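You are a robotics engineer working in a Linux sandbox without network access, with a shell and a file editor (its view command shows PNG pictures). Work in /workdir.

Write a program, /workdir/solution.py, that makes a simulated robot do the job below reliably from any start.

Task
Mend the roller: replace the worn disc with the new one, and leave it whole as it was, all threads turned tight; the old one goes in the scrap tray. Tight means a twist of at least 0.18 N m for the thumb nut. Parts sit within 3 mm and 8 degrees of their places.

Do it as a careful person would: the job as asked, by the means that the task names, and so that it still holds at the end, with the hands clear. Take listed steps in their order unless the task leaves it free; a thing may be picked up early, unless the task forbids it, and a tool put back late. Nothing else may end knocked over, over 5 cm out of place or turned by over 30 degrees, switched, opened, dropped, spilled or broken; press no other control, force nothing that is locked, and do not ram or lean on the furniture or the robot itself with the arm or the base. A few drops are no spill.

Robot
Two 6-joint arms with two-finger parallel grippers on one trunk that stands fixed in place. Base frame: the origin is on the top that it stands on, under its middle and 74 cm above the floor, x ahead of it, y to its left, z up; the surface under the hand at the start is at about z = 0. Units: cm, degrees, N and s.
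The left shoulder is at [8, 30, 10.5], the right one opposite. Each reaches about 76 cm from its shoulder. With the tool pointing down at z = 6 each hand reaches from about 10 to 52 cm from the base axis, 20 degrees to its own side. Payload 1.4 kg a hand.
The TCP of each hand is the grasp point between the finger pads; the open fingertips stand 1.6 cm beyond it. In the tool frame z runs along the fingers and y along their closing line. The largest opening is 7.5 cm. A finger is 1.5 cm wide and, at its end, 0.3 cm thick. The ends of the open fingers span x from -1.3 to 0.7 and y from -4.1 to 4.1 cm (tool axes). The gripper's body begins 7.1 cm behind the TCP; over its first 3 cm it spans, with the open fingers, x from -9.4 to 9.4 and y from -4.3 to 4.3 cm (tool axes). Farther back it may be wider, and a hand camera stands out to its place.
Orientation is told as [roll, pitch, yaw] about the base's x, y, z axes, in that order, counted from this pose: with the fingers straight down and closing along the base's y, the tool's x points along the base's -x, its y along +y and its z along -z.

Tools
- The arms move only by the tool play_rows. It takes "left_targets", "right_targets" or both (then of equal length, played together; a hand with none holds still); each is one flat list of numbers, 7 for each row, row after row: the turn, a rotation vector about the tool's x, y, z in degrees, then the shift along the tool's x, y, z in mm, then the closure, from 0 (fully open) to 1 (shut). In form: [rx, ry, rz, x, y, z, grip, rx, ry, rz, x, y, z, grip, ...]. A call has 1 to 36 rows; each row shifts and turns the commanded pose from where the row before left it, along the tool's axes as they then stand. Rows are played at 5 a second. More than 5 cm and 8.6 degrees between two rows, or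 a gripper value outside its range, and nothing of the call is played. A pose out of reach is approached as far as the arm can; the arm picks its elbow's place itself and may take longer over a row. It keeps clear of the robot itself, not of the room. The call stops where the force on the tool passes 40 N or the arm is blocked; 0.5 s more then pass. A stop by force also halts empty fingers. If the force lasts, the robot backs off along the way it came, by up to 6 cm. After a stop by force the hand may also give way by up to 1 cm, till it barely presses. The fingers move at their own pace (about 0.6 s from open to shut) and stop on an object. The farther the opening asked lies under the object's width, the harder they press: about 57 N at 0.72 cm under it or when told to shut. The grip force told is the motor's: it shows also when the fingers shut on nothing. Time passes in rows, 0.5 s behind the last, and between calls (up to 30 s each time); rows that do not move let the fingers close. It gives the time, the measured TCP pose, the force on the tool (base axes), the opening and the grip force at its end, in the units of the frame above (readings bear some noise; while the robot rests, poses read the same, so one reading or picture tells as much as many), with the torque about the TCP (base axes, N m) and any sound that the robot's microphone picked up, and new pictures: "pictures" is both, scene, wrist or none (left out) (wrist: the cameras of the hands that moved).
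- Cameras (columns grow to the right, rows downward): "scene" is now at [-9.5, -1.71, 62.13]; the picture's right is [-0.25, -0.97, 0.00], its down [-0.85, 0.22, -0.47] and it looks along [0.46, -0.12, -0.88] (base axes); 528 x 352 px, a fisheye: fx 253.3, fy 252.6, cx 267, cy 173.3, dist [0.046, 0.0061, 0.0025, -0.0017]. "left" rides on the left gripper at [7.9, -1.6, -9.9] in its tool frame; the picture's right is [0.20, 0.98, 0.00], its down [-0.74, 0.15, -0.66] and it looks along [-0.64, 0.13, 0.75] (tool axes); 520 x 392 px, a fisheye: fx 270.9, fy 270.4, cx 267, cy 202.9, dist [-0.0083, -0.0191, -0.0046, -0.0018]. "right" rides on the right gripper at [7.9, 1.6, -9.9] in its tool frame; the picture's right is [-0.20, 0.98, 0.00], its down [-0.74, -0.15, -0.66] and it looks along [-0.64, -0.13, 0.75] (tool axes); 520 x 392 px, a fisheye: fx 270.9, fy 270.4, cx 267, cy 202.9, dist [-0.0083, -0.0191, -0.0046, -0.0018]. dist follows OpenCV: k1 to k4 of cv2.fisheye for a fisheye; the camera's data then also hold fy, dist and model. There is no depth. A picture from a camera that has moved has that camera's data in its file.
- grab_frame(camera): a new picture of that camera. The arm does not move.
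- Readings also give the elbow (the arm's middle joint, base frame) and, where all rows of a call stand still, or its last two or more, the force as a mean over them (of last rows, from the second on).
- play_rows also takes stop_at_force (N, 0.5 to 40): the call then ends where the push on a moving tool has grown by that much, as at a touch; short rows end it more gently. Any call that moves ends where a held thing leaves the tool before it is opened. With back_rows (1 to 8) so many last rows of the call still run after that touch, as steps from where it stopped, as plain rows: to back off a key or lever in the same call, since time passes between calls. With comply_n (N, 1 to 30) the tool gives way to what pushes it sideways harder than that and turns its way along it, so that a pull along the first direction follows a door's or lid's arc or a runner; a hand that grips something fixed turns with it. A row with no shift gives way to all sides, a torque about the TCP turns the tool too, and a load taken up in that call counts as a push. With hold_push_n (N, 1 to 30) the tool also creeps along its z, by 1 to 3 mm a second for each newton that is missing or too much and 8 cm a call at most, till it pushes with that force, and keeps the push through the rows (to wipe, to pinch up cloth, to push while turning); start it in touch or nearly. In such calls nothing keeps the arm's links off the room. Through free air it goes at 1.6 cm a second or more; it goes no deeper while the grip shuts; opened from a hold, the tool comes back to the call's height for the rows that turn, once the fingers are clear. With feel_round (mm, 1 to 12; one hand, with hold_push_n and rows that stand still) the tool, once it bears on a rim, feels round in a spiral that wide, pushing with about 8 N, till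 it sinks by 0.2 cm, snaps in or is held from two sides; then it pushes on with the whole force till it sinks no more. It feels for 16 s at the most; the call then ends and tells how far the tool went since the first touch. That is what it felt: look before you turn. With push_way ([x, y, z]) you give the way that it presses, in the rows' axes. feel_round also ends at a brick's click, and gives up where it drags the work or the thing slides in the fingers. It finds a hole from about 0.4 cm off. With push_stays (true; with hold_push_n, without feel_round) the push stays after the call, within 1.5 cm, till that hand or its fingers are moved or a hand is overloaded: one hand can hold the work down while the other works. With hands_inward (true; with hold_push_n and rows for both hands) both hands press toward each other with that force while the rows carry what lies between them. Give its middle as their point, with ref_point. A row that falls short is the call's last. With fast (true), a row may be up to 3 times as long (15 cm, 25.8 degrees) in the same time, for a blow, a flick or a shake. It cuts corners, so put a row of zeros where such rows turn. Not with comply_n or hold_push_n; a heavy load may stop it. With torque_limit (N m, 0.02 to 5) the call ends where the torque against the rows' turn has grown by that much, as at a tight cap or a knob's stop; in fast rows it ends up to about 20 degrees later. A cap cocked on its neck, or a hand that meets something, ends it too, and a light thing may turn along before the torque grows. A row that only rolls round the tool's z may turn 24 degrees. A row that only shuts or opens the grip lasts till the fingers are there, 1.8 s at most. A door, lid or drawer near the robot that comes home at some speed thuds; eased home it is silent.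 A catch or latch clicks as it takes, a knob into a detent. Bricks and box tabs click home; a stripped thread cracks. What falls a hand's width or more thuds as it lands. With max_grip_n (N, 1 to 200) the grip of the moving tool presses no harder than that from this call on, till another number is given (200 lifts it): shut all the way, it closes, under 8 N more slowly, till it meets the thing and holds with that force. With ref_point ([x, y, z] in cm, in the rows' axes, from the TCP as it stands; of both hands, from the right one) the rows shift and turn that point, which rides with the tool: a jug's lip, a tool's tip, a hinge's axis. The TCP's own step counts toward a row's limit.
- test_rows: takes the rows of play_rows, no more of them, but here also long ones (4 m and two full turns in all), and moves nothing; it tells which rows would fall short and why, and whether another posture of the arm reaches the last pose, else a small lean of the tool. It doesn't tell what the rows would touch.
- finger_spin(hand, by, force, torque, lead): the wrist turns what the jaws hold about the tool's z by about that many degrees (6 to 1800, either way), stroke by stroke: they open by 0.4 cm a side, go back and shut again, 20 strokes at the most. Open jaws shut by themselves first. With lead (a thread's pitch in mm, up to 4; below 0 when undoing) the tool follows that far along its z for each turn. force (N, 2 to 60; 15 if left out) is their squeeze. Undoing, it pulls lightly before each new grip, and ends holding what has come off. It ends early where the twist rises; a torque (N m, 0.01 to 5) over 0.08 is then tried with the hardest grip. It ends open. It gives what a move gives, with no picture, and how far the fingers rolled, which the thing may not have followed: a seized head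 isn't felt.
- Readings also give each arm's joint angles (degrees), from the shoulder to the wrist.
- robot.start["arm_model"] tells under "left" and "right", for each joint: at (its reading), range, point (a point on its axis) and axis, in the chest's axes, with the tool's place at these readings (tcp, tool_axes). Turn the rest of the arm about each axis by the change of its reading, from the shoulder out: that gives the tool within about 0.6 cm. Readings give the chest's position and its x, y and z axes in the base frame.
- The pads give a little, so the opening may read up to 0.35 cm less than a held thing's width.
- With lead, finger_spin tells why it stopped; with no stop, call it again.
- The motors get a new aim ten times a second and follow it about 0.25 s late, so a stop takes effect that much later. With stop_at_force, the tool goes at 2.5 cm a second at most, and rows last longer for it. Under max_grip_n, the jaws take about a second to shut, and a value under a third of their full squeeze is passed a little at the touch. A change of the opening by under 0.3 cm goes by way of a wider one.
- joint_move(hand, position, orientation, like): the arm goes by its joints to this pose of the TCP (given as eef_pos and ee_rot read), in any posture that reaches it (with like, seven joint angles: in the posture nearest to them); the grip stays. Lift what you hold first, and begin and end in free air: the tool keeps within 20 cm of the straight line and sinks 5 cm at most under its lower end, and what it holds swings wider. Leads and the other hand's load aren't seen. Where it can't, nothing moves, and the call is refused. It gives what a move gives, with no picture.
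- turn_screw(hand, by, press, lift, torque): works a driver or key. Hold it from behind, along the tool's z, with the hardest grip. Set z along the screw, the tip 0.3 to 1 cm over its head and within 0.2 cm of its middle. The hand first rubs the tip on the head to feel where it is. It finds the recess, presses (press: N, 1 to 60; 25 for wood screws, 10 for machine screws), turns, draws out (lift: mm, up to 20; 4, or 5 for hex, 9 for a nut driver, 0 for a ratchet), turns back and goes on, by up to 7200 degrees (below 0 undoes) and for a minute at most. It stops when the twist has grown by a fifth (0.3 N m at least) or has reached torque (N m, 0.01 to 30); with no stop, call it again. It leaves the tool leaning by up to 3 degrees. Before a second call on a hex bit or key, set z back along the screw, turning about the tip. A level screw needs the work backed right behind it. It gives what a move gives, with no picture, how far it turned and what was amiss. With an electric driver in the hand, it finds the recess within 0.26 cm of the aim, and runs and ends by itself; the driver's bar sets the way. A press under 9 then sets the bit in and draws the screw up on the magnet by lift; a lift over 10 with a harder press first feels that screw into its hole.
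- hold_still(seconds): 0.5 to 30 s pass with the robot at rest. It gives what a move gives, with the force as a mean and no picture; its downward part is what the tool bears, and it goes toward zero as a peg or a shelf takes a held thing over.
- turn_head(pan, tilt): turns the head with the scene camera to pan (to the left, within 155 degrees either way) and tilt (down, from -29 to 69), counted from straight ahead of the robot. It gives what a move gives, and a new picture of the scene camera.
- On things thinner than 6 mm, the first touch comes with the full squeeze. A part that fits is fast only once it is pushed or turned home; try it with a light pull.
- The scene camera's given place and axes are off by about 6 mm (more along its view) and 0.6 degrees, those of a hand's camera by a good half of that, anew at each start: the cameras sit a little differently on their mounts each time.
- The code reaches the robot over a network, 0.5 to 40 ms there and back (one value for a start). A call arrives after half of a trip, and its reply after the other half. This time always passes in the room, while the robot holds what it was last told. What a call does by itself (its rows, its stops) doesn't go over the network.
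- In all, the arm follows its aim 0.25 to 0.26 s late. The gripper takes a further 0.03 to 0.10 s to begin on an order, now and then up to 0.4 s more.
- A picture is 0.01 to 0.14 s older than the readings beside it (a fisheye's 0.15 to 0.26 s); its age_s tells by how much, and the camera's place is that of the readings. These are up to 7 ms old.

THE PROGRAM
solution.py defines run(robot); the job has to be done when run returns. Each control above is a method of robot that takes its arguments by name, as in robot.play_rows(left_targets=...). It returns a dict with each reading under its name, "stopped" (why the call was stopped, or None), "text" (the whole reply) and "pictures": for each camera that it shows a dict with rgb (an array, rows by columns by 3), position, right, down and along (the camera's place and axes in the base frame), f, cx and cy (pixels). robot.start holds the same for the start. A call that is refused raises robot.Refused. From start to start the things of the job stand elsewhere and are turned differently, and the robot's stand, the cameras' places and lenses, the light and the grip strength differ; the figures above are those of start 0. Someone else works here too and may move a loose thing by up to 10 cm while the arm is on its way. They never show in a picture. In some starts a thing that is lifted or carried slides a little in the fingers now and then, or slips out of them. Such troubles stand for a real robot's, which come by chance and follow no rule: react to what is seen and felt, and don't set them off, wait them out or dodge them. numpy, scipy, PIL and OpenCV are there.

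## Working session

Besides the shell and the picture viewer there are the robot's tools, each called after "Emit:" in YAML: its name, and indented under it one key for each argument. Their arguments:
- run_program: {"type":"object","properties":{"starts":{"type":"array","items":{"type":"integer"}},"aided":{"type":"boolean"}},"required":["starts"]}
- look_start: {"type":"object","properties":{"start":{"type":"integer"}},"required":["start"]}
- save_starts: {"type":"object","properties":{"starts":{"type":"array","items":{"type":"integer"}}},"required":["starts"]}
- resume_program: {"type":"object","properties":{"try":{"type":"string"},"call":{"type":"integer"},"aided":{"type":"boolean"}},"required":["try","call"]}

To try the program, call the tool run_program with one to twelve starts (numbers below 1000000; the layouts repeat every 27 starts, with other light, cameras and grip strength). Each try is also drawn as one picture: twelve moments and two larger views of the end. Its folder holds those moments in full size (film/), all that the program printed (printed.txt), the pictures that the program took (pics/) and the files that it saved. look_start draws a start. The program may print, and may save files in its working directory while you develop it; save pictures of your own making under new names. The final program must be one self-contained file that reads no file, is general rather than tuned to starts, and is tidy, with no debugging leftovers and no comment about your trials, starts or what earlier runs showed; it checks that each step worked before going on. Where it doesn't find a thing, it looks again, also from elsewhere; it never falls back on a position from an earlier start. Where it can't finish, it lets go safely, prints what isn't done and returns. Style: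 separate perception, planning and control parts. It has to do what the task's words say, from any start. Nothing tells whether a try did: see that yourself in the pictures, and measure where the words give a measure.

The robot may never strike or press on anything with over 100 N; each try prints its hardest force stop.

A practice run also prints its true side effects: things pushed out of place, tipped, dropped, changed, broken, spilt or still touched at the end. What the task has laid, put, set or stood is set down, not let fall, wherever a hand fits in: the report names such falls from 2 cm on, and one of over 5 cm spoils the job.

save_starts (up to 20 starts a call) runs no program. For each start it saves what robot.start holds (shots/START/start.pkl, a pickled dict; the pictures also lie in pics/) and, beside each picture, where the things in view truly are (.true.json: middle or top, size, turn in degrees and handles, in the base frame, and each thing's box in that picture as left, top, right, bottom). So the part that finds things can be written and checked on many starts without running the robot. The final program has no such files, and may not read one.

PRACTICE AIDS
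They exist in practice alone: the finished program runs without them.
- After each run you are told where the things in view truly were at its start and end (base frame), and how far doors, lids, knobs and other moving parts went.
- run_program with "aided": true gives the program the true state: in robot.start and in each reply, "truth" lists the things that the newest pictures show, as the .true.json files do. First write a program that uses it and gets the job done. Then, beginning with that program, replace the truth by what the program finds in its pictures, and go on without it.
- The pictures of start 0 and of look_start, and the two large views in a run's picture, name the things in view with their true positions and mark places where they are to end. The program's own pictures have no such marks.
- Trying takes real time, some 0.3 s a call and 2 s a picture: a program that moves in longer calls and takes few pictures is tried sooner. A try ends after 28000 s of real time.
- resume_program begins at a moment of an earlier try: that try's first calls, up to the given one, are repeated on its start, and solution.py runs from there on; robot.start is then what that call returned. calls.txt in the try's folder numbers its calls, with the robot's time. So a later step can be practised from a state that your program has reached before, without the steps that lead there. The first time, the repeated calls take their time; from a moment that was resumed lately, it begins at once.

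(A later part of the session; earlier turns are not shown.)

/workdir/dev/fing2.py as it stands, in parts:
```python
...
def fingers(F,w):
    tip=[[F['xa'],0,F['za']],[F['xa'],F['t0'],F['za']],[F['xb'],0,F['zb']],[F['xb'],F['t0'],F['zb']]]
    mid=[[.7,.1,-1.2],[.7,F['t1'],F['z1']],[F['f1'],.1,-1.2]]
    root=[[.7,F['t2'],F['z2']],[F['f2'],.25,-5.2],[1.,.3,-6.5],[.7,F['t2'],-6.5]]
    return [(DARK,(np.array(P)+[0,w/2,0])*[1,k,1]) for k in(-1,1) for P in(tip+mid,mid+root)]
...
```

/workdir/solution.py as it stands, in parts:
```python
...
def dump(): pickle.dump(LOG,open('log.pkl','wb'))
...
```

```bash
mkdir -p /workdir/src; cd /workdir/src; cat > a_geom.py <<'E'
"""Mend the roller: take off nut, flange and worn disc, fit the new disc, close it up again.

Lengths are in cm. A pose is a 4 x 4 matrix in the base frame; a twist is a shift and a
rotation vector (radians) about a named point. The roller's stand is the landmark: each hand
camera is located against it, which calibrates the arm that carries the camera.
"""
from dataclasses import dataclass

import cv2
import numpy as np
from scipy.spatial.transform import Rotation

# ======================================================================================
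# Geometry
# ======================================================================================

DEG = np.pi / 180
UP = np.array([0.0, 0.0, 1.0])
TOOL_DOWN = np.diag([-1.0, 1.0, -1.0])


def pose(position=(0, 0, 0), axes=np.eye(3)):
    result = np.eye(4)
    result[:3, :3], result[:3, 3] = axes, position
    return result


def inverse(frame):
    return pose(-frame[:3, :3].T @ frame[:3, 3], frame[:3, :3].T)


def transform(frame, points):
    return np.asarray(points, float) @ frame[:3, :3].T + frame[:3, 3]


def turn(vector):
    return cv2.Rodrigues(np.asarray(vector, float))[0]


def turn_of(axes):
    return Rotation.from_matrix(axes).as_rotvec()


def euler(roll, pitch, yaw):
    return Rotation.from_euler("xyz", [roll, pitch, yaw], degrees=True).as_matrix()


def upright(xy, z=0.0, yaw=0.0):
    return pose([xy[0], xy[1], z], turn(UP * yaw * DEG))


def shifted(frame, shift):
    return pose(shift) @ frame


def turned(frame, vector, centre):
    axes = turn(vector)
    return pose(centre - axes @ centre, axes) @ frame


def twisted(frame, twist):
    """The frame after a twist about its own origin."""
    return pose(frame[:3, 3] + twist[:3], turn(twist[3:]) @ frame[:3, :3])


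def twist_between(first, second):
    return np.r_[second[:3, 3] - first[:3, 3], turn_of(second[:3, :3] @ first[:3, :3].T)]


def bearing(vector):
    return np.arctan2(vector[1], vector[0]) / DEG


def heading(yaw):
    return np.array([np.cos(yaw * DEG), np.sin(yaw * DEG), 0.0])


def wrap(angle, period=360):
    return (angle + period / 2) % period - period / 2


def tilt_of(frame):
    return np.arccos(np.clip(frame[2, 2], -1, 1)) / DEG


def length(vector):
    return np.linalg.norm(vector, axis=-1)


def spread(xy, z, tilt, yaw):
    """Covariance of a twist from its standard deviations in cm and degrees."""
    return np.diag(np.square([xy, xy, z, tilt * DEG, tilt * DEG, yaw * DEG]))


E
cat > b_shapes.py <<'E'
# ======================================================================================
# Shapes: each is a list of convex solids, given as (colour, corner points)
# ======================================================================================

BACKDROP, GREEN, ORANGE, DARK, RED, METAL, WHITE, UNSURE = range(8)

DISC_SEAT, FLANGE_SEAT, NUT_SEAT, STUD_TOP = 10.6, 12.6, 13.6, 14.8
TRAY_HALF, TRAY_FLOOR, TRAY_RIM = (7.5, 6.0), 0.4, 3.5


def lathe(*profile, sides=40):
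    """Corner points of a body of revolution from (radius, height) pairs."""
    angle = np.arange(sides) * 2 * np.pi / sides
    return np.vstack([np.c_[r * np.cos(angle), r * np.sin(angle), np.full(sides, z)]
                      for r, z in profile])


def cylinder(radius, low, high, sides=40):
    return lathe((radius, low), (radius, high), sides=sides)


def box(half_x, half_y, low, high):
    return np.array([[x, y, z] for x in (-half_x, half_x) for y in (-half_y, half_y)
                     for z in (low, high)])


def placed(shape, frame):
    return [(colour, transform(frame, points)) for colour, points in shape]


def disc_shape():
    spoke = lathe((0.275, 1.5), (0.19, 2.79), sides=10)[:, [2, 0, 1]]
    return [(ORANGE, cylinder(1.66, 0, 2))] + [
        (ORANGE, transform(upright((0, 0), z, yaw), spoke))
        for yaw in range(10, 360, 20) for z in (0.35, 1.0, 1.65)]


def stand_shape():
    """The stand with the two lower discs and their spacers, which stay on."""
    plate = np.vstack([box(3.97, 4.28, 0.19, 1.01), box(3.78, 4.47, 0.19, 1.01),
                       box(3.78, 4.28, 0, 1.2)])
    shape = [(GREEN, plate), (GREEN, box(1.16, 6.68, 0, 0.48)),
             (GREEN, lathe((2.49, 1.2), (2.2, 4.18))), (WHITE, cylinder(2.18, 4.18, 5))]
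    shape += [(WHITE, cylinder(0.45, 0.48, 0.79, 16) + [0, y, 0]) for y in (-5.73, 5.73)]
    for z in (5.0, 7.8):
        shape += placed(disc_shape() + [(WHITE, cylinder(1.55, 2, 2.8))], pose(UP * z))
    return shape


def finger_shape(opening):
    """Both fingers in the tool frame."""
    tip = [[0.7, 0, 1.42], [0.7, 0.28, 1.42], [-0.46, 0, 1.4], [-0.46, 0.28, 1.4]]
    waist = [[0.7, 0.1, -0.9], [0.7, 0.76, -1.22], [-2.68, 0.1, -0.9]]
    root = [[0.7, 2.53, -5.47], [-5.72, 0.25, -4.9], [1.0, 0.3, -6.2], [0.7, 2.53, -6.2],
            [-6.0, 0.3, -7.0]]
    return [(DARK, (np.array(points) + [0, opening / 2, 0]) * [1, side, 1])
            for side in (-1, 1) for points in (tip + waist, waist + root)]


@dataclass(eq=False)
class Part:
    """A round part; its own frame has its origin in the middle of its underside."""
    name: str
    radius: float
    height: float
    seat: float        # height of its underside on the roller
    tip_height: float  # how far above its underside the fingertips end when they hold it
    shape: list


NUT = Part("thumb nut", 1.72, 1.8, NUT_SEAT, 0.45,
           [(DARK, cylinder(1.0, 0, 0.6)), (DARK, cylinder(1.72, 0.6, 1.8))])
FLANGE = Part("end flange", 2.2, 1.0, FLANGE_SEAT, 0.25, [(METAL, cylinder(2.2, 0, 1))])
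WORN_DISC = Part("worn disc", 2.8, 2.0, DISC_SEAT, 0.5, [(UNSURE, cylinder(2.9, 0, 2))])
NEW_DISC = Part("new disc", 2.8, 2.0, DISC_SEAT, 0.5, disc_shape())
STAND = stand_shape()


E
cat > c_percep.py <<'E'
# ======================================================================================
# Perception
# ======================================================================================

SUBPIXELS = 3
EDGE_NOISE = 0.6  # px; generous, as neighbouring edge points err alike
COLOUR_CODE = np.vstack([np.zeros(4), np.eye(4), np.zeros((3, 4))])


class Picture:
    """A fisheye picture with its camera's pose and a map of each colour of interest."""

    def __init__(self, data):
        self.rgb = np.asarray(data["rgb"])
        self.focal = np.array([data["f"], data.get("fy", data["f"])])
        self.centre = np.array([data["cx"], data["cy"]])
        self.lens = np.r_[np.asarray(data["dist"])[::-1], 1.0]
        axes = np.array([data["right"], data["down"], data["along"]]).T
        self.camera = pose(data["position"], Rotation.from_matrix(axes).as_matrix())
        self.smooth = cv2.GaussianBlur(self.rgb.astype(np.float32), (0, 0), 0.6)
        rows, columns = np.indices(self.rgb.shape[:2])
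        off_centre = np.hypot(rows - rows.mean(), columns - columns.mean())
        vignette = (self.smooth.max(2) < 20) & (off_centre > 0.46 * columns.shape[1])
        self.blind = cv2.dilate(vignette.astype(np.uint8), np.ones((7, 7))) > 0
        self.colours = self._colour_maps()

    def _colour_maps(self):
        """How green, orange, dark and red each pixel is, the pale surroundings being white."""
        grey = self.smooth.mean(2)
        pale = (grey >= np.percentile(grey, 60)) & (grey <= np.percentile(grey, 90))
        self.balanced = self.smooth / np.median(self.smooth[pale], axis=0)
        r, g, b = np.moveaxis(self.balanced, 2, 0)
        green = ((g - r) / (g + r + 0.1) - 0.03) / 0.08
        warm = np.clip(((r - g) / (r + g + 0.1) - 0.08) / 0.17, 0, 1)
        dark = (0.75 - self.balanced.mean(2)) / 0.35
        red = warm * np.clip((0.16 - (g - b) / (np.abs(r - b) + 0.02)) / 0.08, 0, 1)
        return np.clip(np.dstack([green, warm, dark, red]), 0, 1).astype(np.float32)

    def project(self, points):
        local = transform(inverse(self.camera), points)
        radial = length(local[..., :2]) + 1e-12
        angle = np.arctan2(radial, local[..., 2])
        bent = angle * np.polyval(self.lens, np.minimum(angle, 1.3) ** 2)
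        return local[..., :2] * (bent / radial)[..., None] * self.focal + self.centre

    def rays(self, pixels):
        flat = (np.asarray(pixels, float) - self.centre) / self.focal
        angle = bent = length(flat) + 1e-12
        for _ in range(10):
            angle = bent / np.polyval(self.lens, angle ** 2)
        local = np.concatenate([flat * (np.sin(angle) / bent)[..., None],
                                np.cos(angle)[..., None]], axis=-1)
        return local @ self.camera[:3, :3].T

    def sees(self, pixels, margin=4):
        size = np.array(self.blind.shape[::-1])
        inside = ((pixels > margin) & (pixels < size - 1 - margin)).all(-1)
        return inside & ~lookup(self.blind, pixels)

    def cover(self, shape, margin):
        """Disregard what lies within margin pixels of a shape."""
        covered = (Drawing(self, shape).colours() != BACKDROP).astype(np.uint8)
        self.blind = self.blind | (cv2.dilate(covered, np.ones((2 * margin + 1,) * 2)) > 0)


def lookup(image, pixels):
    index = np.round(pixels).astype(int)
    return image[np.clip(index[..., 1], 0, image.shape[0] - 1),
                 np.clip(index[..., 0], 0, image.shape[1] - 1)]


@dataclass
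class Outline:
    """Points on the visible borders between solids of unlike colour."""
    points: np.ndarray
    pixels: np.ndarray
    normals: np.ndarray
    inner: np.ndarray
    outer: np.ndarray


class Drawing:
    """A shape as a picture's camera would see it."""

    def __init__(self, picture, shape):
        self.picture = picture
        self.colour_of = np.array([BACKDROP] + [colour for colour, _ in shape])
        self.solids = np.zeros(np.multiply(picture.blind.shape, SUBPIXELS), np.uint16)
        corners = np.vstack([points for _, points in shape])
        first = np.cumsum([0] + [len(points) for _, points in shape])
        local = transform(inverse(picture.camera), corners)
        flat = (local[:, :2] / np.maximum(local[:, 2:], 0.1)).astype(np.float32)
        pixels = picture.project(corners)
        samples = [np.zeros((0, 7))]
        # Of stacked solids, those nearer to the camera's height hide the others.
        height_gap = [abs(points[:, 2].mean() - picture.camera[2, 3]) for _, points in shape]
        for i in np.argsort(height_gap, kind="stable")[::-1]:
            if local[first[i]:first[i + 1], 2].min() < 0.1:
                continue
            hull = first[i] + cv2.convexHull(flat[first[i]:first[i + 1]], returnPoints=False)[:, 0]
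            hull = np.append(hull, hull[0])
            run = np.append(0, np.cumsum(length(np.diff(pixels[hull], axis=0))))
            sides = np.diff(corners[hull], axis=0)
            along = np.interp(np.arange(0.5, run[-1], 2.0), run, np.arange(len(hull)))
            side = along.astype(int)
            points = corners[hull[side]] + (along - side)[:, None] * sides[side]
            samples.append(np.column_stack([points, sides[side], np.full(len(side), i + 1)]))
            polygon = pixels[hull[:-1]]
            if run[-1] > 150:  # the lens bends long sides
                order = np.argsort(np.append(np.arange(len(sides)), along))
                polygon = np.vstack([polygon, picture.project(points)])[order]
            cv2.fillPoly(self.solids, [np.round(8 * self._fine(polygon)).astype(np.int32)],
                         int(i) + 1, shift=3)
        self.samples = np.vstack(samples)

    @staticmethod
    def _fine(pixels):
        return pixels * SUBPIXELS + SUBPIXELS // 2

    def colours(self):
        return self.colour_of[self.solids[1::SUBPIXELS, 1::SUBPIXELS]]

    def outline(self, count):
        """The outline of the first count solids; the others only hide them."""
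        samples = self.samples[self.samples[:, 6] <= count]
        points, solid = samples[:, :3], samples[:, 6].astype(int)
        pixels = self.picture.project(points)
        tangents = self.picture.project(points + 1e-3 * samples[:, 3:6]) - pixels
        normals = tangents[:, ::-1] * [1, -1] / (length(tangents)[:, None] + 1e-15)
        deep, near, out, far = (lookup(self.solids, self._fine(pixels + step * normals))
                                for step in (-2, -0.5, 0.7, 2))
        inner, outer = self.colour_of[solid], self.colour_of[out]
        keep = ((near == solid) & (self.colour_of[deep] == inner) & (self.colour_of[far] == outer)
                & (inner != outer) & (inner != UNSURE) & (outer != UNSURE)
                & self.picture.sees(pixels))
        return Outline(points[keep], pixels[keep], normals[keep], inner[keep], outer[keep])


def find_edges(picture, outline, reach):
    """Distance along each normal to the picture's best matching edge, and its weight."""
    steps = np.arange(-reach - 2, reach + 2.01, 0.5)
    probes = (outline.pixels[:, None] + steps[:, None] * outline.normals[:, None])
    probes = probes.astype(np.float32)
    rgb = cv2.remap(picture.smooth, probes, None, cv2.INTER_CUBIC)
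    colours = cv2.remap(picture.colours, probes, None, cv2.INTER_LINEAR)
    likeness = np.einsum("nsk,nk->ns", colours,
                         COLOUR_CODE[outline.inner] - COLOUR_CODE[outline.outer])
    fitting = np.clip(likeness[:, :-8] - likeness[:, 8:], 0, 1)
    fitting[(outline.inner == METAL) & (outline.outer == BACKDROP)] = 1
    slope = length(rgb[:, 2:] - rgb[:, :-2])[:, 2:-2]
    before, here, after = slope[:, :-2], slope[:, 1:-1], slope[:, 2:]
    steps = steps[4:-4]
    score = np.sqrt(here) * fitting * (here >= before) * (here >= after)
    score *= np.exp(-0.5 * (steps / reach) ** 2)
    best = np.arange(len(score)), score.argmax(1)
    bend = np.minimum(before[best] - 2 * here[best] + after[best], -1e-6)
    offset = steps[best[1]] + 0.25 * (before[best] - after[best]) / bend
    weight = (score[best] > 0) * (fitting[best] > 0.25) * np.clip((here[best] - 3) / 25, 0, 1)
    return np.where(weight > 0, offset, 0), weight


@dataclass
class Fit:
    frame: np.ndarray
    covariance: np.ndarray  # of a twist about the frame's origin
    matched: int            # outline points that lie on an edge of the picture
    share: float            # their share of all visible outline points


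def fit_shape(pictures, shape, prior, covariance, reaches, others=(), start=None):
    """Move a shape until its outline lies on the edges in the pictures."""
    frame = prior if start is None else start
    stiffness = np.linalg.inv(covariance)
    for reach in reaches:
        rows = [np.zeros((0, 8))]
        for picture in pictures:
            outline = Drawing(picture, placed(shape, frame) + list(others)).outline(len(shape))
            if len(outline.points):
                moves = picture.project(outline.points + 1e-4 * np.eye(3)[:, None])
                by_shift = ((moves - outline.pixels) * outline.normals).sum(2).T / 1e-4
                by_turn = np.cross(outline.points - frame[:3, 3], by_shift)
                rows.append(np.column_stack([by_shift, by_turn,
                                             *find_edges(picture, outline, reach)]))
        rows = np.vstack(rows)
        slopes, offset, found = rows[:, :6], rows[:, 6], rows[:, 7]
        pull, twist = stiffness @ twist_between(frame, prior), np.zeros(6)
        for scale in reach / np.array([1, 2, 4, 4, 4]):
            weight = found / (1 + ((offset - slopes @ twist) / scale) ** 2) ** 2
            weight /= max(EDGE_NOISE, scale) ** 2
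            information = stiffness + slopes.T @ (slopes * weight[:, None])
            twist = np.linalg.solve(information, slopes.T @ (weight * offset) + pull)
        frame = twisted(frame, twist)
    matched = int(((found > 0.05) & (np.abs(offset - slopes @ twist) < 0.8)).sum())
    return Fit(frame, np.linalg.inv(information), matched, matched / max(len(found), 1))


def slide_onto_colours(picture, shape, frame, reach):
    """The frame, moved across the view to where the shape's colours match best."""
    drawn = Drawing(picture, placed(shape, frame)).colours()
    left, top, width, height = cv2.boundingRect(cv2.dilate(
        (drawn != BACKDROP).astype(np.uint8), np.ones((17, 17))))
    if not width:
        return frame
    score = 0
    for colour in (GREEN, ORANGE):
        stencil = (drawn == colour).astype(np.float32)
        stencil = (stencil - 0.7 * cv2.blur(stencil, (21, 21)))[top:top + height, left:left + width]
        seen = np.pad(picture.colours[..., colour - 1], reach)
        seen = seen[top:top + height + 2 * reach, left:left + width + 2 * reach]
        score = score + cv2.matchTemplate(seen, stencil, cv2.TM_CCORR)
    middle = transform(frame, np.vstack([points for _, points in shape]).mean(0))
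    eye = picture.camera[:3, 3]
    ray = picture.rays(picture.project(middle) + cv2.minMaxLoc(score)[3] - reach)
    return shifted(frame, eye + ray * length(middle - eye) - middle)


E
cat > e_arm.py <<'E'
# ======================================================================================
# Control
# ======================================================================================

class Trouble(Exception):
    """A step that could not be done."""


class Kinematics:
    """An arm as its motors read it."""

    def __init__(self, start, side):
        model = start["arm_model"][side]
        chest = pose(start["chest position"], np.array(start["chest axes"]).T)
        self.used = length(np.array(model["axis"])) > 0.5
        self.rest = np.array(model["at"])[self.used]
        self.limits = np.array(model["range"])[self.used]
        self.points = transform(chest, model["point"])[self.used]
        axes = np.array(model["axis"])[self.used] @ chest[:3, :3].T
        self.axes = axes / length(axes)[:, None]
        tool_axes = Rotation.from_matrix(np.array(model["tool_axes"]).T).as_matrix()
        self.tool = chest @ pose(model["tcp"], tool_axes)
        self.foot = self.points[0] * [1, 1, 0]

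    def forward(self, joints):
        """The tool's pose, and each joint's axis and a point on it."""
        motion, axes, points = np.eye(4), [], []
        for axis, point, change in zip(self.axes, self.points, joints - self.rest):
            axes.append(motion[:3, :3] @ axis)
            points.append(transform(motion, point))
            motion = turned(motion, axes[-1] * change * DEG, points[-1])
        return motion @ self.tool, np.array(axes), np.array(points)

    def solve(self, goal, joints=None):
        """Joint angles for a tool pose, and the degrees left to the nearest joint limit."""
        joints = np.array(self.rest if joints is None else joints)
        scale = np.array([1, 1, 1, 20, 20, 20])
        for _ in range(40):
            tool, axes, points = self.forward(joints)
            error = twist_between(tool, goal) * scale
            if length(error) < 0.02:
                return joints, np.min([joints - self.limits[:, 0], self.limits[:, 1] - joints])
            slopes = np.c_[np.cross(axes, tool[:3, 3] - points), axes] * scale
            step = np.linalg.solve(slopes @ slopes.T + np.eye(6), slopes @ error) / DEG
            joints += step * min(1, 20 / np.abs(step).max())
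        return joints, -90.0


class Calibration:
    """Kalman filter for how far an arm and its camera truly are from their readings."""

    FOOT, OFFSET, PLAY, SAG, MOUNT = (slice(0, 3), slice(3, 9), slice(9, 15), slice(15, 18),
                                      slice(18, 24))
    SLACK = np.array([0.17, 0.08, 0.05, 0.05, 0.08, 0.08])  # degrees of play in each joint

    def __init__(self, kinematics, mount):
        self.kinematics, self.nominal_mount = kinematics, mount
        self.state = np.zeros(24)
        self.state[self.SAG] = 0.02
        self.covariance = np.diag(np.square(np.r_[
            1.2, 1.2, 0.1, 2.0, [1.3] * 5, self.SLACK, 0.01, 0.015, 0.025,
            [0.06] * 3, [0.25 * DEG] * 3]))

    def mount(self, state=None):
        """The camera in the tool frame. Seen fingertips leave it free to turn about them."""
        twist = (self.state if state is None else state)[self.MOUNT]
        return pose(twist[:3], turn(twist[3:])) @ self.nominal_mount

    def error(self, joints, state=None):
        """The motion that takes the tool from where it is read to where it is."""
        state = self.state if state is None else state
        tool, axes, points = self.kinematics.forward(joints)
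        levers = (np.cross(points[5] - points, -UP) * axes).sum(1)
        true_joints = joints + state[self.OFFSET] + state[self.PLAY]
        true_joints[1:4] += state[self.SAG] * levers[1:4]
        return shifted(self.kinematics.forward(true_joints)[0], state[self.FOOT]) @ inverse(tool)

    def travelled(self, degrees):
        """Joints that have moved lie anew within their play."""
        kept = np.ones(len(self.state))
        kept[self.PLAY] = np.exp(-np.abs(degrees) - 0.05)
        self.state *= kept
        self.covariance *= np.outer(kept, kept)
        self.covariance[self.PLAY, self.PLAY] += np.diag(
            self.SLACK ** 2 * (1 - kept[self.PLAY] ** 2))

    def camera(self, reading, joints, state=None):
        return self.error(joints, state) @ reading @ self.mount(state)

    def landmark_slopes(self, reading, joints, landmark):
        """How a landmark would seem to move for a change of each state variable."""
        camera = self.camera(reading, joints)
        seeming = [camera @ inverse(self.camera(reading, joints, self.state + step)) @ landmark
                   for step in 1e-4 * np.eye(len(self.state))]
        return np.array([twist_between(landmark, frame) for frame in seeming]).T / 1e-4

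    def learn(self, picture, reading, joints, shape, landmark):
        """Locate a hand camera's picture against a landmark; False if that is not seen well."""
        slopes = self.landmark_slopes(reading, joints, landmark)
        expected = slopes @ self.covariance @ slopes.T + spread(0.02, 0.02, 0.1, 0.1)
        fit = fit_shape([picture], shape, landmark, expected, (6, 4, 3, 2, 2))
        if fit.share < 0.6:
            start = slide_onto_colours(picture, shape, landmark, 70)
            again = fit_shape([picture], shape, landmark, expected, (14, 10, 8, 5, 3, 2, 2),
                              start=start)
            fit = max(fit, again, key=lambda candidate: candidate.matched)
        note('register', fit.matched, fit.share, twist_between(landmark, fit.frame) / [1, 1, 1, DEG, DEG, DEG])  #DEV
        if fit.share < 0.5 or fit.matched < 60:
            return False
        gain = self.covariance @ slopes.T @ np.linalg.inv(expected)
        self.state += gain @ twist_between(landmark, fit.frame)
        self.covariance -= gain @ (expected - fit.covariance) @ gain.T
        picture.camera = landmark @ inverse(fit.frame) @ picture.camera
        return True


class Arm:
    """One arm, moved in true (calibrated) poses."""

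    FULL_OPENING = 7.5
    MAX_ROWS = 36

    def __init__(self, robot, side):
        self.robot, self.side = robot, side
        self.kinematics = Kinematics(robot.start, side)
        self.joints, self.closure = self.kinematics.rest, 0.0
        camera = Picture(robot.start["pictures"][side]).camera
        self.calibration = Calibration(self.kinematics, inverse(self.kinematics.tool) @ camera)
        self._take(robot.start)
        self.command = self.reading

    def _take(self, reply):
        side = self.side
        self.reply = reply
        self.reading = pose(reply[side + "_eef_pos"], euler(*reply[side + "_ee_rot"]) @ TOOL_DOWN)
        joints = np.array(reply[side + "_joint angles"])[self.kinematics.used]
        self.calibration.travelled(joints - self.joints)
        self.joints, self.opening = joints, reply[side + "_width"]
        self.force = np.array(reply.get(side + "_mean force") or reply[side + "_ft_force"])
        self.torque = np.array(reply[side + "_wrist_torque"])

    @property
    def tool(self):
        return self.calibration.error(self.joints) @ self.reading

    def as_read(self, goal):
        """What the motors read when the tool truly is at goal."""
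        reading, joints = goal, self.joints
        for _ in range(2):
            joints = self.kinematics.solve(reading, joints)[0]
            reading = inverse(self.calibration.error(joints)) @ goal
        return reading

    def play(self, commands, closures=None, **options):
        """Play one row for each commanded pose; False if the robot stopped early."""
        closures = [self.closure] * len(commands) if closures is None else closures
        for first in range(0, len(commands), self.MAX_ROWS):
            rows = []
            for command, closure in list(zip(commands, closures))[first:first + self.MAX_ROWS]:
                step = inverse(self.command) @ command
                rows += [*(turn_of(step[:3, :3]) / DEG), *(10 * step[:3, 3]), closure]
                self.command, self.closure = command, closure
            targets = {self.side + "_targets": [float(value) for value in rows]}
            self._take(self.robot.play_rows(**targets, **options))
            if self.reply["stopped"] or "out of reach" in self.reply["text"]:
                self.command = self.reading
                return False
        return True

    def move(self, *goals, step=3.0, rest=0, **options):
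        """Move through the goals in straight lines, by step cm a row."""
        commands = [self.command]
        for goal in goals:
            commands += between(commands[-1], self.as_read(goal), step)
        return self.play(commands[1:] + commands[-1:] * rest, **options)

    def settle(self, goal, within=0.06, tries=5):
        """Work off what joint friction leaves between the tool and its goal."""
        for _ in range(tries):
            miss = twist_between(self.tool, goal)
            if length(miss[:3]) < within:
                break
            self.play([twisted(self.command, miss * [0.8, 0.8, 0.8, 0.5, 0.5, 0.5])])

    def closure_for(self, opening):
        return float(np.clip(1 - opening / self.FULL_OPENING, 0, 1))

    def set_opening(self, opening, **options):
        self.play([self.command], [self.closure_for(opening)], **options)

    def _snap(self):
        self.play([self.command], pictures="wrist")
        return Picture(self.reply["pictures"][self.side])

    def look(self):
        """A picture of the hand camera, with the gripper's own parts blanked out."""
        picture = self._snap()
        picture.camera = self.calibration.mount()
        picture.cover(finger_shape(self.opening) + [(DARK, box(1.9, 7, -7.5, -7.1))], 4)
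        picture.camera = self.tool @ picture.camera
        return picture

    def find_own_camera(self):
        """Learn where the camera sits on the hand from how it sees the open fingers."""
        picture = self._snap()
        picture.camera = self.calibration.mount()
        picture.cover([(DARK, box(1.2, 8, -7.5, -5.6))], 0)
        lever = np.eye(6)
        lever[:3, 3:] = np.cross(picture.camera[:3, 3], np.eye(3)).T
        fit = fit_shape([picture], finger_shape(self.opening), pose(),
                        lever @ spread(0.35, 0.35, 0.2, 0.2) @ lever.T, (30, 30, 20, 12, 8, 5, 3, 2, 2))
        note('fingers', self.side, fit.matched, fit.share, twist_between(pose(), fit.frame) / [1, 1, 1, DEG, DEG, DEG])  #DEV
        if fit.share > 0.6:
            self.calibration.nominal_mount = inverse(fit.frame) @ picture.camera
        return fit.share > 0.6


E
cat > d_plan.py <<'E'
# ======================================================================================
# Planning
# ======================================================================================

PAD_END = np.array([0.1, 0.0, 1.42])  # middle of the fingers' end, in the tool frame


def between(first, last, step):
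    """Poses along the straight way from first to last, a row apart."""
    twist = twist_between(first, last)
    count = int(np.ceil(max(length(twist[:3]) / step, length(twist[3:]) / (8 * DEG), 1e-6)))
    return [twisted(first, twist * (i + 1) / count) for i in range(count)]


def hand_pose(point, yaw, lean):
    """Fingers ending at point and closing level, leaning forward along yaw."""
    axes = euler(0, -lean, yaw) @ TOOL_DOWN
    return pose(point - axes @ PAD_END + UP * 0.6 * abs(np.sin(lean * DEG)), axes)


E
cat > z_dev.py <<'E'


# ---- DEV
import pickle as _pk, traceback as _tb
np.set_printoptions(precision=2, suppress=True, linewidth=220)
_LOG = []
_NOTES = open('notes.txt', 'w')
def note(*a):
    print('[%d]' % (len(_LOG) - 1), *[('%.2f' % x if isinstance(x, (float, np.floating)) else x) for x in a], file=_NOTES, flush=True)
def _pp(T): return np.r_[T[:3, 3], Rotation.from_matrix(T[:3, :3]).as_euler('xyz', degrees=True)]
def _tp(T): return np.r_[T[:3, 3], Rotation.from_matrix(T[:3, :3] @ TOOL_DOWN).as_euler('xyz', degrees=True)]
class _Rec:
    def __init__(s, robot):
        s._r = robot; s.start = robot.start; s.Refused = robot.Refused; _LOG.append(('start', {}, robot.start)); s.last = {}
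    def __getattr__(s, name):
        def call(**kw):
            r = getattr(s._r, name)(**kw); _LOG.append((name, kw, r))
            side = kw.get('hand') or ('left' if 'left_targets' in kw else 'right' if 'right_targets' in kw else None)
            extra = [l[:300] for l in r['text'].split('\n') if not l.startswith(('time', 'left_', 'right_', 'chest', 'head', 'truth', 'left joints allow', 'right joints allow', 'taken'))]
            if side and side + '_eef_pos' in r:
                note('  .', name[:6], side[0], 't%.0f' % r['time'], r[side + '_eef_pos'], r[side + '_ee_rot'], 'F', r.get(side + '_mean force') or r[side + '_ft_force'], 'T', r[side + '_wrist_torque'], 'w', r[side + '_width'], r[side + '_grasp_force'], *extra)
            elif name != 'test_rows': note('  .', name, *extra)
            if r.get('pictures'):
                for t in r.get('truth') or []:
                    if 'centre' not in t or t['name'] == 'nylon spacer' or (t['name'] == 'disc' and t['centre'][2] in (6.0, 8.8) and t['yaw'] == -90): continue
                    v = (t['centre'], t['yaw'], t['tilt'])
                    if s.last.get(t['name']) != v: note('     TRUTH', t['name'], *v); s.last[t['name']] = v
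            return r
        return call
_run = run
def run(robot):
    try: _run(_Rec(robot))
    except Exception: note(_tb.format_exc()); print(_tb.format_exc()[-600:])
    finally: _pk.dump(_LOG, open('log.pkl', 'wb'))
E
cat > x1.py <<'E'
def run(robot):
    T=robot.start['truth']
    rol=np.r_[[t for t in T if t['name']=='thumb nut'][0]['centre'][:2],0];stand=pose(rol)
    shape=STAND+sum([placed(p.shape,pose(UP*p.seat)) for p in(WORN_DISC,FLANGE,NUT)],[])
    arms=[Arm(robot,'left'),Arm(robot,'right')]
    def reg(A,shape=shape):
        p=A.look();A.calibration.learn(p,A.reading,A.joints,shape,stand);note('tool',_tp(A.tool));return p
    for A in arms:
        A.az=bearing(rol-A.kinematics.foot)
        A.move(pose([27,A.reading[1,3],14],TOOL_DOWN));A.find_own_camera()
        A.move(hand_pose(rol-12*heading(A.az)+14*UP,A.az,22));reg(A)
    A,B=arms if rol[1]>0 else arms[::-1]
    B.move(hand_pose(rol-14*heading(B.az)+13*UP,B.az,25));reg(B)
    for dy in(40,-40,0):
        A.move(hand_pose(rol-2*heading(A.az+dy)+17*UP,A.az+dy,22));reg(A)
    note(robot.test_rows(**{A.side+'_targets':[0,0,0,0,0,-100,0]})['text'])
    note(robot.test_rows(**{A.side+'_targets':[0,0,0,0,0,0,0]}))
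    z=NUT_SEAT+.45
    g=lambda dy,z:hand_pose(rol+UP*z,A.az+dy,20)
    A.set_opening(5);A.move(g(-56,17),g(-56,z));A.settle(g(-56,z));reg(A)
    low=STAND+[(UNSURE,cylinder(2.9,10.6,18))]
    for k in range(8):
        A.set_opening(0)
        if k==0: reg(B,low);A.move(g(-48,z));A.move(g(-40,z));A.move(g(-32,z))
        A.move(*[g(d,z) for d in range(-28 if k==0 else -49,57,7)])
        A.move(g(56,z+.6),rest=2);note('pull',_tp(A.tool),_tp(g(56,z)));A.move(g(56,z))
        A.set_opening(5);reg(A,low)
        A.move(*[g(d,z) for d in range(49,-57,-7)])
    B.look()
E
cat > ../build.sh <<'E'
#!/bin/bash
# build.sh MAIN [final]: dev build keeps #DEV lines and the recorder
cd /workdir/src
if [ "$2" = final ]; then cat a_geom.py b_shapes.py c_*.py d_plan.py e_arm.py $1 | grep -v '#DEV' > ../solution.py
else cat a_geom.py b_shapes.py c_*.py d_plan.py e_arm.py $1 z_dev.py > ../solution.py; fi
python3 -m py_compile ../solution.py
E
chmod +x ../build.sh; ../build.sh x1.py
```

```text
(no output)
```

Emit:
run_program:
  starts: [0]
  aided: true

```text
start 0: the program ran to its end; ended at 127 s after 84 calls; force stops 0; side effects: none; picture: runs/005_start0/film.png
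truly, at the start (base frame, cm): disc middle [26.0, 3.0, 6.0], turned -90.0 degrees; disc middle [26.0, 3.0, 8.8], turned -90.0 degrees; disc middle [15.9, -19.4, 1.0], turned 29.0 degrees; end flange middle [26.0, 3.0, 13.1], turned -90.0 degrees; thumb nut middle [26.0, 3.0, 14.5], turned -90.0 degrees; worn disc middle [26.0, 3.0, 11.6], turned -90.0 degrees; roll scrap top [21.2, 24.8, 0.4], turned -111.0 degrees; scrap tray middle [21.2, 24.8, 1.8], turned -111.0 degrees; roller leaflet middle [47.8, 12.3, 13.3], turned -91.0 degrees
truly, at the end (base frame, cm): disc middle [26.0, 3.0, 6.0], turned -90.0 degrees; nylon spacer middle [26.0, 3.0, 7.4], turned -90.0 degrees; disc middle [26.0, 3.0, 8.8], turned -90.0 degrees; nylon spacer middle [26.0, 3.0, 10.2], turned -90.0 degrees; disc middle [15.9, -19.4, 1.0], turned 29.0 degrees; end flange middle [26.0, 3.0, 13.1], turned -90.0 degrees; thumb nut middle [26.0, 3.0, 14.8], turned 87.0 degrees; worn disc middle [26.0, 3.0, 11.6], turned -90.0 degrees; roll scrap top [21.2, 24.8, 0.4], turned -111.0 degrees; roller leaflet middle [47.8, 12.3, 13.3], turned -91.0 degrees; scrap tray middle [21.2, 24.8, 1.8], turned -111.0 degrees
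```

```bash
cd /workdir; cut -c1-250 $(ls -d runs/*|tail -1)/notes.txt | head -85;  grep TRUTH $(ls -d runs/*|tail -1)/notes.txt | tail -6
```

```text
[1]   . play_r l t1 [27.32, 29.74, 14.28] [-0.1, -1.1, 0.2] F [1.7, 0.2, 1.3] T [-0.01, 0.0, 0.01] w 7.51 0.00
[2]   . play_r l t2 [27.33, 29.7, 14.28] [-0.2, -1.1, 0.1] F [0.77, -0.13, 0.28] T [0.0, 0.0, 0.0] w 7.51 0.10
[2]      TRUTH disc [15.9, -19.4, 1.0] 29.00 0
[2]      TRUTH end flange [26.0, 3.0, 13.1] -90.00 0
[2]      TRUTH thumb nut [26.0, 3.0, 14.5] -90.00 0
[2]      TRUTH worn disc [26.0, 3.0, 11.6] -90.00 0
[2]      TRUTH scrap tray [21.2, 24.8, 1.8] -111.00 0
[2]      TRUTH roller leaflet [47.8, 12.3, 13.3] -91.00 0
[2] fingers left 249 0.92 [-0.33  0.24  0.52  0.25 -0.09 -0.11]
[3]   . play_r l t4 [18.68, 12.91, 16.04] [-0.3, -23.0, -52.7] F [0.5, -0.4, 1.2] T [-0.01, 0.04, 0.02] w 7.51 0.10
[4]   . play_r l t5 [18.66, 12.9, 16.04] [-0.4, -23.0, -52.7] F [0.17, -0.21, 0.23] T [0.0, 0.02, 0.02] w 7.51 0.00
[4] register 262 0.84 [-0.6  -2.22  1.13 -3.04 -0.76 -0.17]
[4] tool [ 19.3   14.43  15.13   0.87 -19.18 -52.99]
[5]   . play_r r t6 [27.44, -29.63, 14.28] [0.1, -1.1, 0.2] F [1.2, 0.1, 0.7] T [0.01, 0.06, 0.01] w 7.51 0.00
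[6]   . play_r r t7 [27.42, -29.65, 14.28] [0.1, -1.1, 0.1] F [0.88, -0.15, 0.5] T [0.0, 0.0, -0.02] w 7.51 0.00
[6] fingers right 241 0.83 [-0.33 -0.13  0.15  0.16  0.2   0.16]
[7]   . play_r r t9 [19.53, -7.7, 15.97] [0.3, -22.6, 58.3] F [0.0, -1.2, -0.8] T [-0.01, 0.04, -0.01] w 7.51 0.10
[8]   . play_r r t10 [19.51, -7.69, 15.97] [0.3, -22.6, 58.3] F [-0.26, -0.51, -0.26] T [0.02, -0.01, 0.0] w 7.51 0.10
[8] register 276 0.85 [ 0.63 -0.4  -0.36 -1.42 -1.14  0.93]
[8] tool [ 18.91  -7.74  15.69   2.08 -22.04  56.74]
[9]   . play_r r t11 [19.06, -9.22, 14.92] [-1.3, -25.2, 59.9] F [1.7, 0.8, 1.3] T [0.02, 0.05, -0.02] w 7.51 0.10
[10]   . play_r r t12 [19.06, -9.23, 14.92] [-1.3, -25.2, 59.9] F [0.69, 0.24, 0.34] T [-0.02, -0.01, -0.04] w 7.51 0.10
[10] register 302 0.86 [ 0.05 -0.06 -0.03 -0.11  0.04 -0.17]
[10] tool [ 18.41  -9.28  14.64   0.58 -24.83  58.44]
[11]   . play_r l t13 [22.81, 2.16, 19.82] [-4.5, -23.9, -12.1] F [-0.4, 0.7, -2.3] T [0.0, 0.0, -0.02] w 7.51 0.10
[12]   . play_r l t14 [22.8, 2.14, 19.81] [-4.6, -23.9, -11.9] F [-0.23, 0.67, -0.84] T [-0.02, 0.03, -0.01] w 7.51 0.10
[12] register 294 0.76 [ 0.05 -0.07 -0.44  0.1  -0.16  0.15]
[12] tool [ 23.68   3.74  19.    -0.6  -21.97 -13.51]
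[13]   . play_r l t17 [25.51, 4.05, 19.4] [2.3, -25.3, -94.1] F [-1.2, 0.3, -2.0] T [0.04, -0.01, 0.01] w 7.51 0.10
[14]   . play_r l t17 [25.5, 4.13, 19.44] [2.1, -25.3, -94.0] F [-0.44, 0.07, -0.59] T [-0.02, -0.03, -0.01] w 7.51 0.00
[14] register 259 0.82 [ 0.28 -0.04 -0.03 -0.6   0.07  0.17]
[14] tool [ 25.89   5.5   18.62   0.21 -21.6  -93.41]
[15]   . play_r l t19 [24.04, 3.48, 19.41] [-1.8, -25.5, -52.9] F [-0.6, 0.3, 0.1] T [-0.02, 0.0, -0.03] w 7.51 0.10
[16]   . play_r l t20 [24.03, 3.48, 19.41] [-1.8, -25.5, -52.9] F [0.41, -0.2, 0.34] T [0.02, 0.0, 0.0] w 7.51 0.00
[16] register 269 0.73 [-0.04 -0.01 -0.05  0.07  0.01 -0.12]
[16] tool [ 24.65   5.01  18.55  -0.31 -21.69 -53.29]
[17] every row is in reach
[18] {'stopped': None, 'text': 'every row is in reach', 'every row is in reach': '', 'truth': [{'name': 'disc', 'centre': [26.0, 3.0, 6.0], 'size': [5.5, 5.6, 2.0], 'yaw': -90.0, 'tilt': 0, 'foot_top_z': [5.0, 7.0]}, {'name': 'nylon spacer', 'centre'
[19]   . play_r l t21 [24.05, 3.49, 19.41] [-1.6, -25.5, -53.0] F [0.34, -0.3, 0.64] T [0.01, -0.02, -0.05] w 5.00 0.00
[20]   . play_r l t23 [25.54, 1.87, 16.22] [2.6, -23.0, -110.2] F [0.3, -0.4, 0.7] T [0.06, 0.0, 0.06] w 5.00 0.00
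[21]   . play_r l t24 [25.56, 1.86, 16.18] [2.6, -23.0, -110.3] F [-0.3, 0.7, -0.8] T [-0.03, 0.02, 0.04] w 5.00 0.00
[22]   . play_r l t25 [25.62, 1.85, 16.39] [2.8, -23.1, -110.4] F [-0.4, 0.0, -1.1] T [-0.02, -0.04, 0.03] w 5.00 0.00
[23]   . play_r l t25 [25.62, 1.85, 16.39] [2.8, -23.1, -110.4] F [-0.56, 0.11, -0.78] T [-0.01, 0.01, 0.0] w 5.00 0.00
[23] register 254 0.75 [ 0.14  0.05 -0.01 -0.22 -0.03  0.21]
[23] tool [  25.97    3.29   15.68    0.02  -19.78 -109.69]
[24]   . play_r l t27 [25.68, 1.82, 16.43] [2.8, -23.2, -110.3] F [-1.31, 0.46, -0.06] T [-0.02, -0.18, -0.01] w 3.33 56.70
[25]   . play_r r t28 [19.04, -9.27, 14.87] [-1.3, -25.1, 59.9] F [0.11, 0.44, 0.44] T [0.02, 0.02, 0.0] w 7.51 0.10
[25] register 247 0.86 [-0.   -0.01 -0.01 -0.    0.06 -0.01]
[25] tool [ 18.39  -9.31  14.59   0.55 -24.75  58.46]
[26]   . play_r l t29 [25.68, 1.88, 16.45] [2.4, -23.7, -103.2] F [2.1, -2.8, 3.5] T [0.4, 0.29, -0.11] w 3.33 56.60
[27]   . play_r l t29 [25.6, 1.82, 16.48] [1.8, -24.2, -95.0] F [-0.5, 0.2, 0.5] T [-0.14, -0.27, -0.06] w 3.33 55.70
[28]   . play_r l t30 [25.5, 1.83, 16.52] [1.1, -24.3, -86.5] F [-0.6, 0.5, 0.5] T [-0.17, -0.45, -0.05] w 3.33 57.00
[29]   . play_r l t33 [25.04, 1.39, 16.38] [-4.5, -21.1, 3.2] F [-2.2, 0.7, -0.5] T [0.15, 0.0, -0.05] w 3.33 56.60
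[30]   . play_r l t34 [25.04, 1.39, 16.41] [-4.3, -20.8, 4.4] F [-0.66, 3.7, -4.85] T [-0.69, -0.23, -0.06] w 3.33 57.10
[30] pull [ 25.65   2.95  15.79   0.06 -20.21   2.68] [ 25.61   2.98  15.62  -0.   -20.     2.56]
[31]   . play_r l t35 [25.03, 1.38, 16.4] [-4.4, -20.8, 4.4] F [0.8, -0.6, 2.2] T [0.02, 0.08, 0.01] w 3.33 56.90
[32]   . play_r l t36 [25.01, 1.4, 16.35] [-4.3, -20.8, 4.4] F [0.37, -0.58, 1.15] T [0.03, -0.02, -0.01] w 5.03 0.00
[33]   . play_r l t37 [25.01, 1.4, 16.35] [-4.3, -20.8, 4.4] F [0.24, -0.35, 0.52] T [0.05, 0.02, 0.0] w 5.03 0.10
[33]      TRUTH thumb nut [26.0, 3.0, 14.5] 23.00 0
[33] register 284 0.85 [-0.1  -0.06  0.03 -0.    0.01 -0.04]
[33] tool [ 25.69   3.02  15.71   0.12 -20.24   2.76]
[34]   . play_r l t41 [25.62, 1.86, 16.41] [3.1, -23.3, -110.2] F [-1.1, 0.7, -0.5] T [0.0, -0.04, 0.01] w 5.03 0.10
[35]   . play_r l t42 [25.66, 1.79, 16.4] [3.0, -23.2, -110.5] F [-0.97, 1.13, -0.11] T [-0.15, -0.21, 0.03] w 3.33 56.50
[36]   . play_r l t45 [25.02, 1.39, 16.4] [-4.5, -21.0, 3.7] F [0.1, -0.5, 2.3] T [0.1, -0.05, 0.0] w 3.33 57.10
[37]   . play_r l t46 [25.05, 1.4, 16.4] [-4.1, -20.7, 4.4] F [-0.58, 2.84, -5.27] T [-0.63, -0.09, -0.03] w 3.33 57.00
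[37] pull [ 25.68   2.98  15.78   0.28 -20.12   2.7 ] [ 25.61   2.98  15.62  -0.   -20.     2.56]
[38]   . play_r l t47 [25.03, 1.39, 16.4] [-4.3, -20.7, 4.4] F [0.1, -1.3, 2.0] T [0.19, 0.15, 0.05] w 3.33 57.60
[39]   . play_r l t48 [25.05, 1.41, 16.39] [-4.2, -20.7, 4.4] F [-0.08, -0.12, 0.55] T [0.0, 0.03, 0.0] w 5.03 0.10
[40]   . play_r l t49 [25.05, 1.41, 16.38] [-4.2, -20.7, 4.4] F [0.43, -0.41, 0.64] T [0.0, 0.0, 0.03] w 5.03 0.10
[40]      TRUTH thumb nut [26.0, 3.0, 14.6] 135.00 0
[40] register 275 0.84 [-0.04  0.01  0.02  0.02 -0.03 -0.04]
[40] tool [ 25.71   3.    15.74   0.16 -20.12   2.77]
[41]   . play_r l t53 [25.54, 1.87, 16.34] [3.0, -23.5, -110.1] F [-0.7, 0.9, -1.1] T [-0.02, 0.02, 0.01] w 5.03 0.00
[42]   . play_r l t54 [25.7, 1.81, 16.34] [3.3, -23.4, -110.6] F [-0.83, 0.67, 0.01] T [-0.2, -0.11, 0.01] w 3.30 57.20
[43]   . play_r l t58 [25.04, 1.38, 16.31] [-4.5, -20.5, 3.9] F [-1.0, 1.3, 0.2] T [0.09, 0.01, 0.0] w 3.26 56.10
[44]   . play_r l t59 [25.04, 1.38, 16.33] [-4.2, -20.1, 4.4] F [0.1, 3.47, -4.75] T [-0.56, 0.13, -0.02] w 3.26 56.20
[44] pull [ 25.67   2.97  15.7    0.15 -19.51   2.76] [ 25.61   2.98  15.62  -0.   -20.     2.56]
[45]   . play_r l t60 [25.04, 1.38, 16.32] [-4.3, -20.2, 4.5] F [1.4, -0.5, 1.0] T [-0.43, 0.21, -0.04] w 3.26 55.70
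[46]   . play_r l t61 [25.03, 1.4, 16.27] [-4.3, -20.2, 4.5] F [0.19, -0.29, 0.65] T [0.0, 0.03, -0.01] w 4.96 0.00
[47]   . play_r l t61 [25.03, 1.4, 16.27] [-4.3, -20.2, 4.5] F [0.06, -0.51, -0.07] T [-0.02, 0.01, -0.02] w 4.96 0.10
[47]      TRUTH thumb nut [26.0, 3.0, 14.6] -114.00 0
[47] register 291 0.86 [-0.06 -0.03  0.02 -0.01 -0.01 -0.09]
[47] tool [ 25.71   3.02  15.62   0.07 -19.62   2.95]
[48]   . play_r l t65 [25.61, 1.75, 16.45] [3.2, -23.7, -110.3] F [-0.3, 0.3, 0.4] T [0.02, -0.03, 0.02] w 4.96 0.20
[49]   . play_r l t67 [25.67, 1.75, 16.46] [3.1, -23.3, -110.3] F [-1.08, 0.05, 0.25] T [-0.05, -0.53, -0.01] w 3.26 56.80
[47]      TRUTH thumb nut [26.0, 3.0, 14.6] -114.00 0
[54]      TRUTH thumb nut [26.0, 3.0, 14.6] -1.00 0
[61]      TRUTH thumb nut [26.0, 3.0, 14.7] 112.00 0
[68]      TRUTH thumb nut [26.0, 3.0, 14.7] -136.00 0
[75]      TRUTH thumb nut [26.0, 3.0, 14.8] -24.00 0
[82]      TRUTH thumb nut [26.0, 3.0, 14.8] 87.00 0
```

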